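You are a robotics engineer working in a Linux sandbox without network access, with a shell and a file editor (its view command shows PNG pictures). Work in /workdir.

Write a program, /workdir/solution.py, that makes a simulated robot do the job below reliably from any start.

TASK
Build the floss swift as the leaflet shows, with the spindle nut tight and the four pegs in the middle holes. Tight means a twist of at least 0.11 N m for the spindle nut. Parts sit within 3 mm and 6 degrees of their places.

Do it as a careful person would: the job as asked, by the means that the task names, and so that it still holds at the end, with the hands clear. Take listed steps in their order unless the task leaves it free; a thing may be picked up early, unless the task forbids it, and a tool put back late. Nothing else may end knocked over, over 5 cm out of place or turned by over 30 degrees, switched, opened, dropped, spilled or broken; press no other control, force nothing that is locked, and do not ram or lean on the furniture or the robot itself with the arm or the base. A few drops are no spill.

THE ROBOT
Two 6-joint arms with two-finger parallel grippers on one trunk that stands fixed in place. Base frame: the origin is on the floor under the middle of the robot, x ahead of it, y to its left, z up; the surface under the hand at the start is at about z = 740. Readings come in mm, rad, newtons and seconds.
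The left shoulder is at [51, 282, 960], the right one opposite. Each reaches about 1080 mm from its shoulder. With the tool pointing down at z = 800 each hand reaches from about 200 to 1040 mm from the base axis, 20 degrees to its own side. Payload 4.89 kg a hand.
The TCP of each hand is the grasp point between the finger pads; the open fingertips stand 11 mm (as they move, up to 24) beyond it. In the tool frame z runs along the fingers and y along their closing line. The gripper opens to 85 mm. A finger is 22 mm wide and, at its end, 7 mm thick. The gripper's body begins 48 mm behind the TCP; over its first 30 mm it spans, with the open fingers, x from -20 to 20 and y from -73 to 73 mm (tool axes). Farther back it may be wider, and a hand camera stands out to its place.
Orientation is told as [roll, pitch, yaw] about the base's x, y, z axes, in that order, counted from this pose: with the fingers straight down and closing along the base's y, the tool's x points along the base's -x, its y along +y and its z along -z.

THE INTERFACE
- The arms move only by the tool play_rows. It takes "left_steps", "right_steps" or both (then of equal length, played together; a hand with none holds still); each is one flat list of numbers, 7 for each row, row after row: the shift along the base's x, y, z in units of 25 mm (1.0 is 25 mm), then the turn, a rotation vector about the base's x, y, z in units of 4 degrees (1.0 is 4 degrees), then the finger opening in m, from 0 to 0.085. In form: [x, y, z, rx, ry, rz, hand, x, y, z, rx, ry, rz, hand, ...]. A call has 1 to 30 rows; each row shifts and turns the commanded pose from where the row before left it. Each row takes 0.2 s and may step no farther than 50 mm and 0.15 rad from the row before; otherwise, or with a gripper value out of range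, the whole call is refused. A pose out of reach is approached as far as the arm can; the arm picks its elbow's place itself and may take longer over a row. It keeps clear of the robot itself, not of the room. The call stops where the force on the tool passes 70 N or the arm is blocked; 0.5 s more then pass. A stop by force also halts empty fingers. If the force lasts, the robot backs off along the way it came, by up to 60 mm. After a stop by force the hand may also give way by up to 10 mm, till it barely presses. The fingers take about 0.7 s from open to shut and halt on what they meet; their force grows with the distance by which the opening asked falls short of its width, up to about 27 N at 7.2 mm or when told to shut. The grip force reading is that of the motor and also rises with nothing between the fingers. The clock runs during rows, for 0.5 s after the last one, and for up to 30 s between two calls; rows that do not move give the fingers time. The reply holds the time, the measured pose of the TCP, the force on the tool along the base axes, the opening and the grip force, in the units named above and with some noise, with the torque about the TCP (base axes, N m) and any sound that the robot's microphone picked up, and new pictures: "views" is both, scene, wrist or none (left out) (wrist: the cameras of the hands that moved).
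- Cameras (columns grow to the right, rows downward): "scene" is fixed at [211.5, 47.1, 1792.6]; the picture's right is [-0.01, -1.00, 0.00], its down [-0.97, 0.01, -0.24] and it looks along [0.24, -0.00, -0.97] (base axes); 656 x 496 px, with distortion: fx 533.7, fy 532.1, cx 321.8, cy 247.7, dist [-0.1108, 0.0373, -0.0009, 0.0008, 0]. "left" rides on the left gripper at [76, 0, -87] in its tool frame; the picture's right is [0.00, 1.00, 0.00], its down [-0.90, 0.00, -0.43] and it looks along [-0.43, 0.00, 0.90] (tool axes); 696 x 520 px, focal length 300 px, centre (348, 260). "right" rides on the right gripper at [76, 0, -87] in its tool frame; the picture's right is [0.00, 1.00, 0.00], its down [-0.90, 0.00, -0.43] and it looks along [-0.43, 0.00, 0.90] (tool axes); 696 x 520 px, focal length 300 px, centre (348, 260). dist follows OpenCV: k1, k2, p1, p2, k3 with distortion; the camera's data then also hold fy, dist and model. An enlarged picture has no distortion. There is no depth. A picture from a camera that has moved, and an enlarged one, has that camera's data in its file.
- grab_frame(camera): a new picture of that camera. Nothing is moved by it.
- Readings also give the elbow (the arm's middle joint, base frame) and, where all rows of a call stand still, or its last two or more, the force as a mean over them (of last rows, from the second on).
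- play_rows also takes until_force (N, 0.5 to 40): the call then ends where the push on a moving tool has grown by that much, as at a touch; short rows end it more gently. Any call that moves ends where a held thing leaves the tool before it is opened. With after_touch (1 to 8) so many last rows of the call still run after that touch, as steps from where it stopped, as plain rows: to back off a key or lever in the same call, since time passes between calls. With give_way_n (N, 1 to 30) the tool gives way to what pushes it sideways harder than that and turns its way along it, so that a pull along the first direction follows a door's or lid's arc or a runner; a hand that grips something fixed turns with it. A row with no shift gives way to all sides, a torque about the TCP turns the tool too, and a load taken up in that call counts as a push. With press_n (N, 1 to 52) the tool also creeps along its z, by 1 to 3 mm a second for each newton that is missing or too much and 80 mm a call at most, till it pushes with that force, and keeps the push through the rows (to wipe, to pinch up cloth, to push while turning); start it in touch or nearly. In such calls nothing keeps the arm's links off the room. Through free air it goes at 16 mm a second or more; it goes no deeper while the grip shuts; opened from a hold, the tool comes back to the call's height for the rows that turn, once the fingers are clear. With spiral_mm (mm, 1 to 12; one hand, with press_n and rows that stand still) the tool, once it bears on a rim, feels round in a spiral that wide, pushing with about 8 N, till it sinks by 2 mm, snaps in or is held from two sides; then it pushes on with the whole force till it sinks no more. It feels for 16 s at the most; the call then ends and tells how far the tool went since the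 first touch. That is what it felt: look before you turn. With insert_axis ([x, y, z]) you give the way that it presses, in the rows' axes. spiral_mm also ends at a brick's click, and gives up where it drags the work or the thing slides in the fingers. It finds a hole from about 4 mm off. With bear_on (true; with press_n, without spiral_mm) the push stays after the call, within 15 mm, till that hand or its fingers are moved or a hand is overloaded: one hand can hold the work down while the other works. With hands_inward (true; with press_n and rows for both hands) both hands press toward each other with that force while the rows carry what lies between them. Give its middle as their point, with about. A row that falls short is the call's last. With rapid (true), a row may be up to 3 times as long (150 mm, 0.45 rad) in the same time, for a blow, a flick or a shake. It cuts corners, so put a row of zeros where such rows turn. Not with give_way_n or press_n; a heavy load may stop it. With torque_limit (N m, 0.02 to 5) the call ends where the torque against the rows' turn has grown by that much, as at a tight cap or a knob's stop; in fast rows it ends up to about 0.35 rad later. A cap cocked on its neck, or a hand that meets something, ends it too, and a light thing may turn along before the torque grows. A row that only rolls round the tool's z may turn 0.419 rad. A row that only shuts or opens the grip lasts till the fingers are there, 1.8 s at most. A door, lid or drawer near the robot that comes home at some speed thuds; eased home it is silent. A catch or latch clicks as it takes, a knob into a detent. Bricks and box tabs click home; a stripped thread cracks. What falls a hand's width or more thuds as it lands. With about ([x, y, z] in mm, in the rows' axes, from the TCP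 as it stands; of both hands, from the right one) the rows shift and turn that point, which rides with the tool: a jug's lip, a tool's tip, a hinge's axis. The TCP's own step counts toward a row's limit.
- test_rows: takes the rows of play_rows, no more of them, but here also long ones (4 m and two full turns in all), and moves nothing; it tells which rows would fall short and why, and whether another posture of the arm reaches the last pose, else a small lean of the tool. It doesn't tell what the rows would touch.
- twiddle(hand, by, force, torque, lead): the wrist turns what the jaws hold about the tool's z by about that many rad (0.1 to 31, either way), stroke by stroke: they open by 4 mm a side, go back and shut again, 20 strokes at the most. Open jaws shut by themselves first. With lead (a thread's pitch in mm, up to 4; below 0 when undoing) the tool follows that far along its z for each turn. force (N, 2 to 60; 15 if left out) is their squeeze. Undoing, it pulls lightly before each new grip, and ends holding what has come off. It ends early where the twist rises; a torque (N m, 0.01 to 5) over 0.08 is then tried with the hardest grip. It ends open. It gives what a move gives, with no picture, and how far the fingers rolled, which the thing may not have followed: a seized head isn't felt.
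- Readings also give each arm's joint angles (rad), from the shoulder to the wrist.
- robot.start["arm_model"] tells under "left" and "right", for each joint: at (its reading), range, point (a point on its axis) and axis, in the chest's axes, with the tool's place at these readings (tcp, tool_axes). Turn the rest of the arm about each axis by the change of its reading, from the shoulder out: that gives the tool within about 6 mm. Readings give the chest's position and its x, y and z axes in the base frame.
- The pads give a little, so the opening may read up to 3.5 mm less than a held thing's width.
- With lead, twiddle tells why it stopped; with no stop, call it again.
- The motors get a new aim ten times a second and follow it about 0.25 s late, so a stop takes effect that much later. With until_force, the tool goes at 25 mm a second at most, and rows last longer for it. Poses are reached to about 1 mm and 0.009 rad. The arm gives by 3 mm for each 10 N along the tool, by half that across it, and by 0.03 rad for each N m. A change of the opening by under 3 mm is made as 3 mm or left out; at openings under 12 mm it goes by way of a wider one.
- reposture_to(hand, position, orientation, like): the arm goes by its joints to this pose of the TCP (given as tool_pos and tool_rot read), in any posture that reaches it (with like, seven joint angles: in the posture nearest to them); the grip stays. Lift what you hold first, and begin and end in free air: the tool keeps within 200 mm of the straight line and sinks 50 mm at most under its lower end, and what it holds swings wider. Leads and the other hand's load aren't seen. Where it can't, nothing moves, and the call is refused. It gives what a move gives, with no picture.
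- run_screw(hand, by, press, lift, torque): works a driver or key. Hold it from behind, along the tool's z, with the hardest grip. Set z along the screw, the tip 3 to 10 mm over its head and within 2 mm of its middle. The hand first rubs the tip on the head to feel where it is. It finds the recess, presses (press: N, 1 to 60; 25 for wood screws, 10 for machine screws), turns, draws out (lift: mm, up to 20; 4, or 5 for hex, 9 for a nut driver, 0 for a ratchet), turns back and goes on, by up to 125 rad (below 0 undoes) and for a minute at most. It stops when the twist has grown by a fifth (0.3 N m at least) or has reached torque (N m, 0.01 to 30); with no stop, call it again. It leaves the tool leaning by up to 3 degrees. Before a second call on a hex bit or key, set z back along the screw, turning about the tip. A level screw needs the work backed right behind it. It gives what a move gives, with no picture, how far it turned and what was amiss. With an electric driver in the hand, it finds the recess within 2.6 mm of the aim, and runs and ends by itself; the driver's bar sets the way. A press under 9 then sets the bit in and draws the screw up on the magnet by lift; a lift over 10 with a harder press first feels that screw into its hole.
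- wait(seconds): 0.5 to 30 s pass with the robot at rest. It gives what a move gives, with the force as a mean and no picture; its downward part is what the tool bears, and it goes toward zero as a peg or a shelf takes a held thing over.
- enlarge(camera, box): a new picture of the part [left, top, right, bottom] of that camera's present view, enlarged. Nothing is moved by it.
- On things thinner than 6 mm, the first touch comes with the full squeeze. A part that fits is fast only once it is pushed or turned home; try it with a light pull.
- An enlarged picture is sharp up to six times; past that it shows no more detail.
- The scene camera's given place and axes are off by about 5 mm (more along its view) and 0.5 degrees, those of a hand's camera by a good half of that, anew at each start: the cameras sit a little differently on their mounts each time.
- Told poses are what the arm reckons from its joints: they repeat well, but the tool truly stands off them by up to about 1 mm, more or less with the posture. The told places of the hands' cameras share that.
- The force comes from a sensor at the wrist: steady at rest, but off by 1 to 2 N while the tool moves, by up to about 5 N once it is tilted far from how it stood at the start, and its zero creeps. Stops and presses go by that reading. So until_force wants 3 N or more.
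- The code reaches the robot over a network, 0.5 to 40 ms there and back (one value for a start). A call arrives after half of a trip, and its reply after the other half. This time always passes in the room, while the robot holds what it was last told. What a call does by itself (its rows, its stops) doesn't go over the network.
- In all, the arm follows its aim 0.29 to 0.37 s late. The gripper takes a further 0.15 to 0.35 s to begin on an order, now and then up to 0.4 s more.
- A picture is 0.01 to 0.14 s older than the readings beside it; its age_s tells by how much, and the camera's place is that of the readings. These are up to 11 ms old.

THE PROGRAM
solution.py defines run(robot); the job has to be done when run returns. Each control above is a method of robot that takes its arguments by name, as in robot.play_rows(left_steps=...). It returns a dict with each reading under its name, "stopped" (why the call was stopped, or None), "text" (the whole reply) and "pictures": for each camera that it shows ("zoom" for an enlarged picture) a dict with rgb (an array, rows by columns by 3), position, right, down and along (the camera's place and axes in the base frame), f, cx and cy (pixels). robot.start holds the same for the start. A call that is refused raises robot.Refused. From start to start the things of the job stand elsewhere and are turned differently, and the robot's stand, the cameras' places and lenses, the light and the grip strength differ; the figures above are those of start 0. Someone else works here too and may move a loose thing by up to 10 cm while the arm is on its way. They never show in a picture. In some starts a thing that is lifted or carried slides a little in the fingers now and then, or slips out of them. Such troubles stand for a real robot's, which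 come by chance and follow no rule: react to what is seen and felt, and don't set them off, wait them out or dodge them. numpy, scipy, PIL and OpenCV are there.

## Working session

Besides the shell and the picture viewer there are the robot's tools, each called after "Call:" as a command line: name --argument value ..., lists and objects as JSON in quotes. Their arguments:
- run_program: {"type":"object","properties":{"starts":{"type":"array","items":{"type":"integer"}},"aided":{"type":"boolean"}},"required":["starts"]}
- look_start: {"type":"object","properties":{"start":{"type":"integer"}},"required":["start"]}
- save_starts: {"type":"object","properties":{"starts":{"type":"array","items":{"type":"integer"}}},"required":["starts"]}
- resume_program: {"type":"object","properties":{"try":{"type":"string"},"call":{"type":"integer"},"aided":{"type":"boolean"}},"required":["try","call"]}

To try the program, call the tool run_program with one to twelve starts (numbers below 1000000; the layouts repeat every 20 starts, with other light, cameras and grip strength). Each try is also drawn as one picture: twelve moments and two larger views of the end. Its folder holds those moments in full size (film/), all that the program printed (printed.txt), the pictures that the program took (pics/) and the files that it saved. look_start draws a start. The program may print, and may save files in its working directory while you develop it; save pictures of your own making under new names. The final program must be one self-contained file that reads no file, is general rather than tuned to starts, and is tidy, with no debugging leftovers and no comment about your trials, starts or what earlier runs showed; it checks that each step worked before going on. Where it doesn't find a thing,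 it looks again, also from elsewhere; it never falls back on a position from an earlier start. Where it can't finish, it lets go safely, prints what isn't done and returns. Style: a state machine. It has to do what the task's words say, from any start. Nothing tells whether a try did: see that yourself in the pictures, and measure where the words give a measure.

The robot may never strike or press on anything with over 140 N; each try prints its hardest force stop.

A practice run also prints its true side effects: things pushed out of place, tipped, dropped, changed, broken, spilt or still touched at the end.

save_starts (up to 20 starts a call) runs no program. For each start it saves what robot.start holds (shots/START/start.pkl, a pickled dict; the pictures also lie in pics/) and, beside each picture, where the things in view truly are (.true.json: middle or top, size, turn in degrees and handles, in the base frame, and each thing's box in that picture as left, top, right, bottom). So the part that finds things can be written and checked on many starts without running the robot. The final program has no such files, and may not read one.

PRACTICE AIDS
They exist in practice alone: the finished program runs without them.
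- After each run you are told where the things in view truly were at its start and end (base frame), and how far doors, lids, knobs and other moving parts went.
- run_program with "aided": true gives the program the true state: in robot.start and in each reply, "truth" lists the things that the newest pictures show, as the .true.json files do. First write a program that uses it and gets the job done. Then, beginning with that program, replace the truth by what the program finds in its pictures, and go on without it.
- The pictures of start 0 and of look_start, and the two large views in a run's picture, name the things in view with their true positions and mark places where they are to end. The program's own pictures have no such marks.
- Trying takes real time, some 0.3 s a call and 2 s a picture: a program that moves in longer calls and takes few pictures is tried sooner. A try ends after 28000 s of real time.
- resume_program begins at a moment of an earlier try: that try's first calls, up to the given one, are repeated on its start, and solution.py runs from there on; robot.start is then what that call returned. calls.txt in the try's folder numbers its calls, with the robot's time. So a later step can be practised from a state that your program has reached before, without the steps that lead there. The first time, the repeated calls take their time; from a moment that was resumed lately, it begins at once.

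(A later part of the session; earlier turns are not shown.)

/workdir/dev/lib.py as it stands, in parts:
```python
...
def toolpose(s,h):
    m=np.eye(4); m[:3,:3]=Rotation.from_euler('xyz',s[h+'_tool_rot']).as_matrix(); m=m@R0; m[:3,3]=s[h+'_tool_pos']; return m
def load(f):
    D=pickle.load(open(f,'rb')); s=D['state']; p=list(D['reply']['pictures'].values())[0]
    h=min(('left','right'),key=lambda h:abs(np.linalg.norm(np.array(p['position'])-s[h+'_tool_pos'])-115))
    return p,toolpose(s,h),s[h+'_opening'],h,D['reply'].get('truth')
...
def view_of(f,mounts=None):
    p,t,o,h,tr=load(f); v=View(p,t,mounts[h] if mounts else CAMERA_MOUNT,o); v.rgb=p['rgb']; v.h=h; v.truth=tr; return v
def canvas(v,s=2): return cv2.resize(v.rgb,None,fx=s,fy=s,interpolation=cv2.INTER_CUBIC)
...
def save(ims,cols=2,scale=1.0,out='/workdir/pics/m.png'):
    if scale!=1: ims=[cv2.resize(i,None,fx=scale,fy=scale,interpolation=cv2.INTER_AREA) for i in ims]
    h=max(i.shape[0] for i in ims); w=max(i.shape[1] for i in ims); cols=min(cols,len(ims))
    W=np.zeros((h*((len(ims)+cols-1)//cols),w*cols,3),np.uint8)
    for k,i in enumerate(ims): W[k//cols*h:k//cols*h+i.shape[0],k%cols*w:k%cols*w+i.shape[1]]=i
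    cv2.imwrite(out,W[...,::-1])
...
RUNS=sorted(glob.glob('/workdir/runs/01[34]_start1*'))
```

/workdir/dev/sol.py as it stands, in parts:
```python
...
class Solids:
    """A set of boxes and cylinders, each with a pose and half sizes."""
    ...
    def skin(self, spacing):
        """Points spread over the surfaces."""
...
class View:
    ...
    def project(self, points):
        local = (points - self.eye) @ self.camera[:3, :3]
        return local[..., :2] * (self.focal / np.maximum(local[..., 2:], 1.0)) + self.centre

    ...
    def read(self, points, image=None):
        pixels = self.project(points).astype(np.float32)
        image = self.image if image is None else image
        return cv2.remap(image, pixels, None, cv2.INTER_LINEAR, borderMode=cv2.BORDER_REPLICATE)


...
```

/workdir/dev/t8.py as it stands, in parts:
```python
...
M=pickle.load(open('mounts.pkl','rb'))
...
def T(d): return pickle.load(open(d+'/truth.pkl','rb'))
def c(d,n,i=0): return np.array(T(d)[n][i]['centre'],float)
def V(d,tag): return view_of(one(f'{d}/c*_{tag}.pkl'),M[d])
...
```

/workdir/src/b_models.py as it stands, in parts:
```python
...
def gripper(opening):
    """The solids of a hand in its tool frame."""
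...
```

View /workdir/start0/pics/000_scene.png

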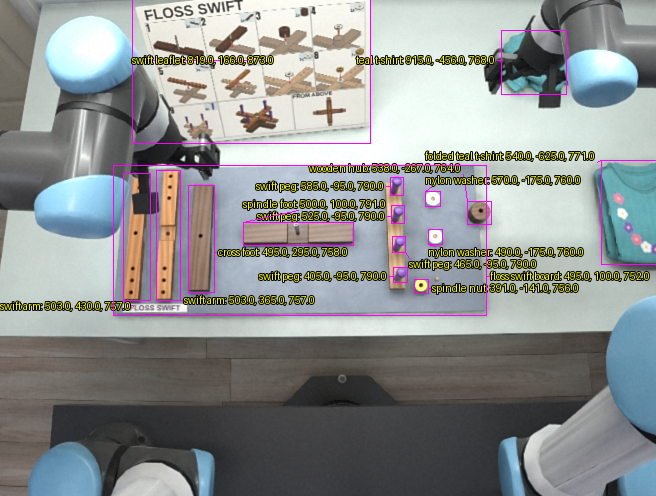

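```bash
cd /workdir/dev; cat > t10.py <<'E'
from t8 import *
ims=[]
for d in [RUNS[3],RUNS[11]]:
    for t in('locateL','locateR','surveyL','surveyR'): ims.append(V(d,t).rgb)
save(ims,4,0.72)
for d in RUNS:
    tt=T(d); s=c(d,'spindle foot')
    print(d[-3:],s[:2],'hub',c(d,'wooden hub')-s*[1,1,0],tt['wooden hub'][0]['tilt'],'nut',c(d,'spindle nut')-s*[1,1,0],tt['spindle nut'][0]['tilt'],'arms',[(a['centre']-s*[1,1,0],a['yaw']) for a in tt['swift arm']])
E
python t10.py
```

```text
100 [500. 100.] hub [  38. -367.  764.] 0 nut [-109. -241.  756.] 0 arms [(array([  3., 265., 757.]), 0.0), (array([  3., 330., 757.]), 0.0)]
101 [500.  50.] hub [ -34. -366.  764.] 0 nut [-109. -395.  747.] 0 arms [(array([  3., 265., 757.]), 0.0), (array([  3., 330., 757.]), 0.0)]
102 [400. 100.] hub [  25. -332.  764.] 0 nut [ -67. -277.  756.] 0 arms [(array([  3., 265., 757.]), 0.0), (array([  3., 330., 757.]), 0.0)]
103 [550.   0.] hub [ -62. -390.  759.] 15 nut [-155. -254.  756.] 0 arms [(array([  3., 265., 757.]), 0.0), (array([  3., 330., 757.]), 0.0)]
104 [550.   0.] hub [ -73. -387.  760.] 16 nut [-153. -278.  756.] 0 arms [(array([  3., 265., 757.]), 0.0), (array([  3., 330., 757.]), 0.0)]
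105 [600. 100.] hub [-135. -255.  764.] 0 nut [-145. -377.  751.] 54 arms [(array([  3., 265., 757.]), 0.0), (array([  3., 330., 757.]), 0.0)]
106 [550. -50.] hub [ -49. -336.  764.] 0 nut [-136. -391.  747.] 0 arms [(array([  3., 265., 757.]), 0.0), (array([  3., 330., 757.]), 0.0)]
107 [600. -50.] hub [ 161. -292.  761.] 22 nut [ -80. -350.  756.] 0 arms [(array([  3., 265., 757.]), 0.0), (array([  3., 330., 757.]), 0.0)]
108 [550.  50.] hub [   6. -359.  764.] 0 nut [ -98. -378.  751.] 49 arms [(array([  3., 265., 757.]), 0.0), (array([  3., 330., 757.]), 0.0)]
109 [450.  50.] hub [ 144. -281.  764.] 0 nut [ -77. -346.  756.] 0 arms [(array([  3., 265., 757.]), 0.0), (array([  3., 330., 757.]), 0.0)]
110 [500.   0.] hub [-108. -345.  764.] 0 nut [ -56. -278.  756.] 0 arms [(array([  3., 265., 757.]), 0.0), (array([  3., 330., 757.]), 0.0)]
111 [550.   0.] hub [   8. -395.  755.] 0 nut [-125. -368.  756.] 0 arms [(array([  8., 395., 748.]), -177.0), (array([  3., 330., 757.]), 0.0)]
112 [450. 150.] hub [ 174. -267.  755.] 0 nut [-103. -311.  756.] 0 arms [(array([  3., 265., 757.]), 0.0), (array([  3., 330., 757.]), 0.0)]
113 [400.  50.] hub [  97. -388.  760.] 16 nut [ -61. -304.  756.] 0 arms [(array([  3., 265., 757.]), 0.0), (array([  3., 330., 757.]), 0.0)]
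114 [600. 100.] hub [-144. -344.  764.] 0 nut [ -76. -267.  756.] 0 arms [(array([  3., 415., 748.]), 5.0), (array([  3., 330., 757.]), 0.0)]
115 [400. 150.] hub [ 111. -337.  764.] 0 nut [ -90. -365.  756.] 0 arms [(array([  3., 265., 757.]), 0.0), (array([  3., 330., 757.]), 0.0)]
116 [600.  50.] hub [-145. -329.  764.] 0 nut [ -77. -399.  747.] 0 arms [(array([  3., 265., 757.]), 0.0), (array([  3., 330., 757.]), 0.0)]
117 [700.  50.] hub [ 145. -306.  764.] 0 nut [-124. -394.  747.] 0 arms [(array([  3., 265., 757.]), 0.0), (array([  3., 330., 757.]), 0.0)]
118 [450. 150.] hub [ -60. -246.  764.] 0 nut [-106. -365.  756.] 0 arms [(array([  3., 265., 757.]), 0.0), (array([  3., 330., 757.]), 0.0)]
119 [400.  50.] hub [ 128. -284.  764.] 0 nut [-156. -284.  756.] 0 arms [(array([  3., 265., 757.]), 0.0), (array([  3., 330., 757.]), 0.0)]
```

View /workdir/pics/m.png

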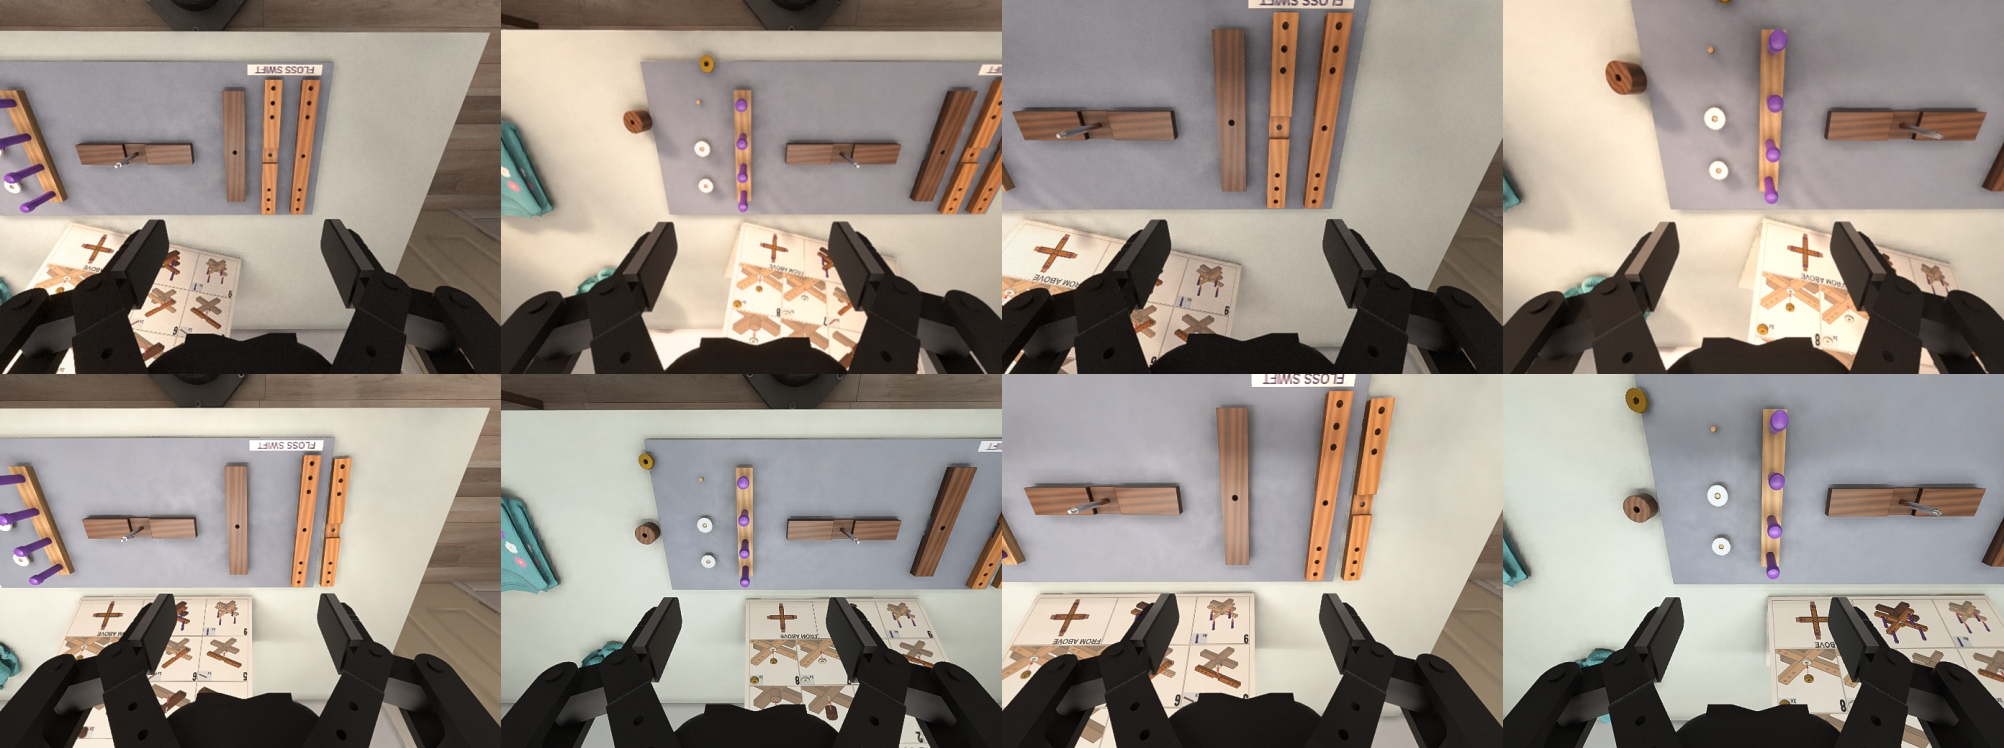

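```bash
cd /workdir/dev; cat > t10.py <<'E'
from t8 import *
for d in RUNS:
    tt=T(d); s=c(d,'spindle foot')*[1,1,0]
    print(d[-3:],[(k[:7],(np.array(v[0]['centre'])-s).astype(int).tolist(),v[0]['size'],v[0]['yaw']) for k,v in tt.items() if 'leaflet' in k],[(np.array(v[0]['centre'])-s).astype(int).tolist()[:2]+v[0]['size'][:2] for k,v in tt.items() if not any(w in k for w in('leaflet','swift','foot','hub','nut','washer'))])
d='/workdir/runs/015_start0'
D=pickle.load(open(f'{d}/c028_side.pkl','rb')) if os.path.exists(f'{d}/c028_side.pkl') else None
f=sorted(glob.glob(d+'/c*_side.pkl'))[0]; D=pickle.load(open(f,'rb')); Tl=toolpose(D['state'],'right'); v=view_of(f,M[d])
im=canvas(v)
def wire(im,v,S,col,s=2):
    for m,h,r in zip(S.poses,S.halves,S.rounds):
        P=Solids(m,h,[r]).skin(4 if r else 500); q=(v.project(P)+.5)*s-.5
        cv2.polylines(im,[cv2.convexHull(q.astype(np.int32))],True,col,1,cv2.LINE_AA)
im=np.clip(255*(im/255.)**.6,0,255).astype(np.uint8)
wire(im,v,gripper(18).at(Tl),(0,255,0))
wire(im,v,box((60,100),(-25,25),(-115,-80)).at(Tl),(255,0,0))
save([im],1)
E
python t10.py
```

```text
100 [('swift l', [319, 66, 873], [420.0, 193.0, 265.0], -85.0)] []
101 [('swift l', [315, 51, 873], [420.0, 193.0, 265.0], -76.0)] [[40, -724, 189.0, 229.0]]
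102 [('swift l', [334, -21, 873], [420.0, 193.0, 265.0], -81.0)] []
103 [('swift l', [323, -26, 873], [420.0, 193.0, 265.0], -106.0)] []
104 [('swift l', [306, -80, 873], [420.0, 193.0, 265.0], -101.0)] []
105 [('swift l', [326, -22, 873], [420.0, 193.0, 265.0], -93.0)] []
106 [('swift l', [331, -13, 873], [420.0, 193.0, 265.0], -96.0)] []
107 [('swift l', [307, 65, 873], [420.0, 193.0, 265.0], -80.0)] [[40, -725, 189.0, 229.0]]
108 [('swift l', [316, 129, 873], [420.0, 193.0, 265.0], -102.0)] [[40, -724, 189.0, 229.0]]Traceback (most recent call last):
  File "/workdir/dev/t10.py", line 4, in <module>
    print(d[-3:],[(k[:7],(np.array(v[0]['centre'])-s).astype(int).tolist(),v[0]['size'],v[0]['yaw']) for k,v in tt.items() if 'leaflet' in k],[(np.array(v[0]['centre'])-s).astype(int).tolist()[:2]+v[0]['size'][:2] for k,v in tt.items() if not any(w in k for w in('leaflet','swift','foot','hub','nut','washer'))])
                                                                                                                                                                                                     ~~~~^^^^^^^^
KeyError: 'size'
```

View /workdir/pics/m.png

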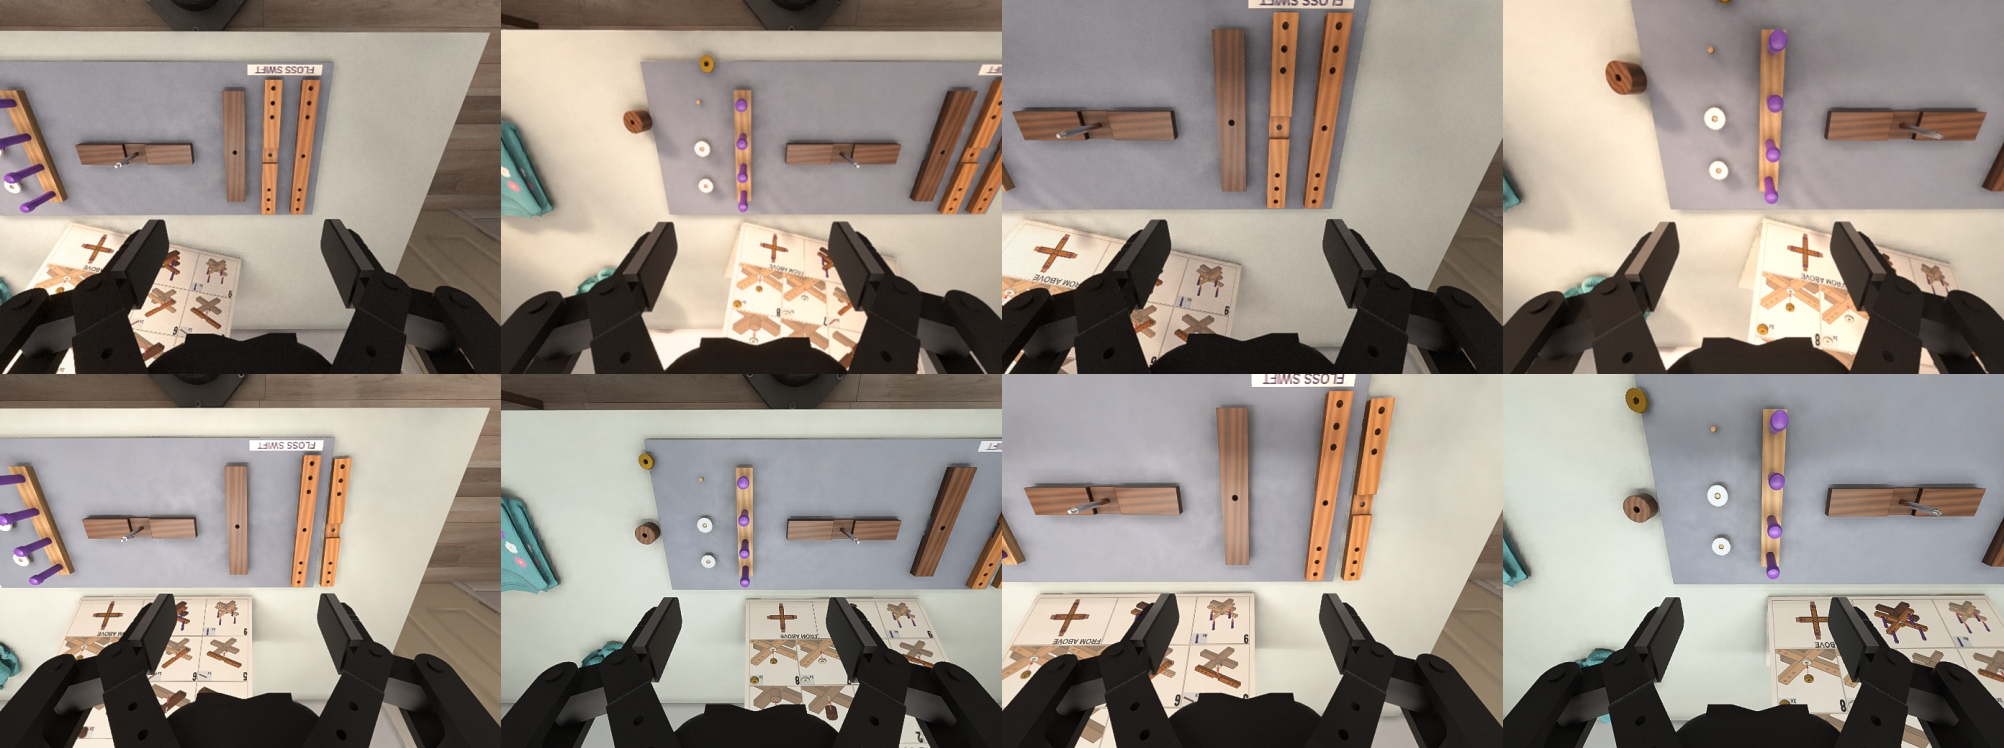

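```bash
cd /workdir/dev; python - <<'E'
s=open('t10.py').read().split('\n')
s[3]="    l=[v[0] for k,v in tt.items() if 'leaflet' in k][0]; a=np.radians(l['yaw']); u=np.array([np.cos(a),np.sin(a)]); n=np.array([-u[1],u[0]]); m=(l['centre']-s)[:2]-96.5*n; print(d[-3:],'front corners',(m+210*u).round(),(m-210*u).round(),'hub',(c(d,'wooden hub')-s)[:2])"
open('t10.py','w').write('\n'.join(s))
E
python t10.py && python -c "
import cv2; i=cv2.imread('/workdir/pics/m.png'); cv2.imwrite('/workdir/pics/m.png',cv2.resize(i,None,fx=.75,fy=.75,interpolation=cv2.INTER_AREA))"
```

```text
100 front corners [ 241. -152.] [205. 267.] hub [  38. -367.]
101 front corners [ 272. -176.] [171. 231.] hub [ -34. -366.]
102 front corners [ 272. -244.] [206. 171.] hub [  25. -332.]
103 front corners [ 172. -201.] [288. 202.] hub [ -62. -390.]
104 front corners [ 171. -268.] [251. 145.] hub [ -73. -387.]
105 front corners [ 219. -227.] [241. 193.] hub [-135. -255.]
106 front corners [ 213. -212.] [257. 206.] hub [ -49. -336.]
107 front corners [ 248. -159.] [175. 255.] hub [ 161. -292.]
108 front corners [178. -56.] [265. 354.] hub [   6. -359.]
109 front corners [ 190. -156.] [249. 260.] hub [ 144. -281.]
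110 front corners [ 205. -258.] [234. 161.] hub [-108. -345.]
111 front corners [ 178. -195.] [178. 225.] hub [   8. -395.]
112 front corners [ 255. -245.] [219. 174.] hub [ 174. -267.]
113 front corners [177. -92.] [228. 325.] hub [  97. -388.]
114 front corners [ 287. -250.] [178. 156.] hub [-144. -344.]
115 front corners [ 176. -106.] [249. 308.] hub [ 111. -337.]
116 front corners [ 273. -223.] [214. 193.] hub [-145. -329.]
117 front corners [ 177. -122.] [192. 298.] hub [ 145. -306.]
118 front corners [ 184. -256.] [285. 151.] hub [ -60. -246.]
119 front corners [ 177. -217.] [307. 183.] hub [ 128. -284.]
```

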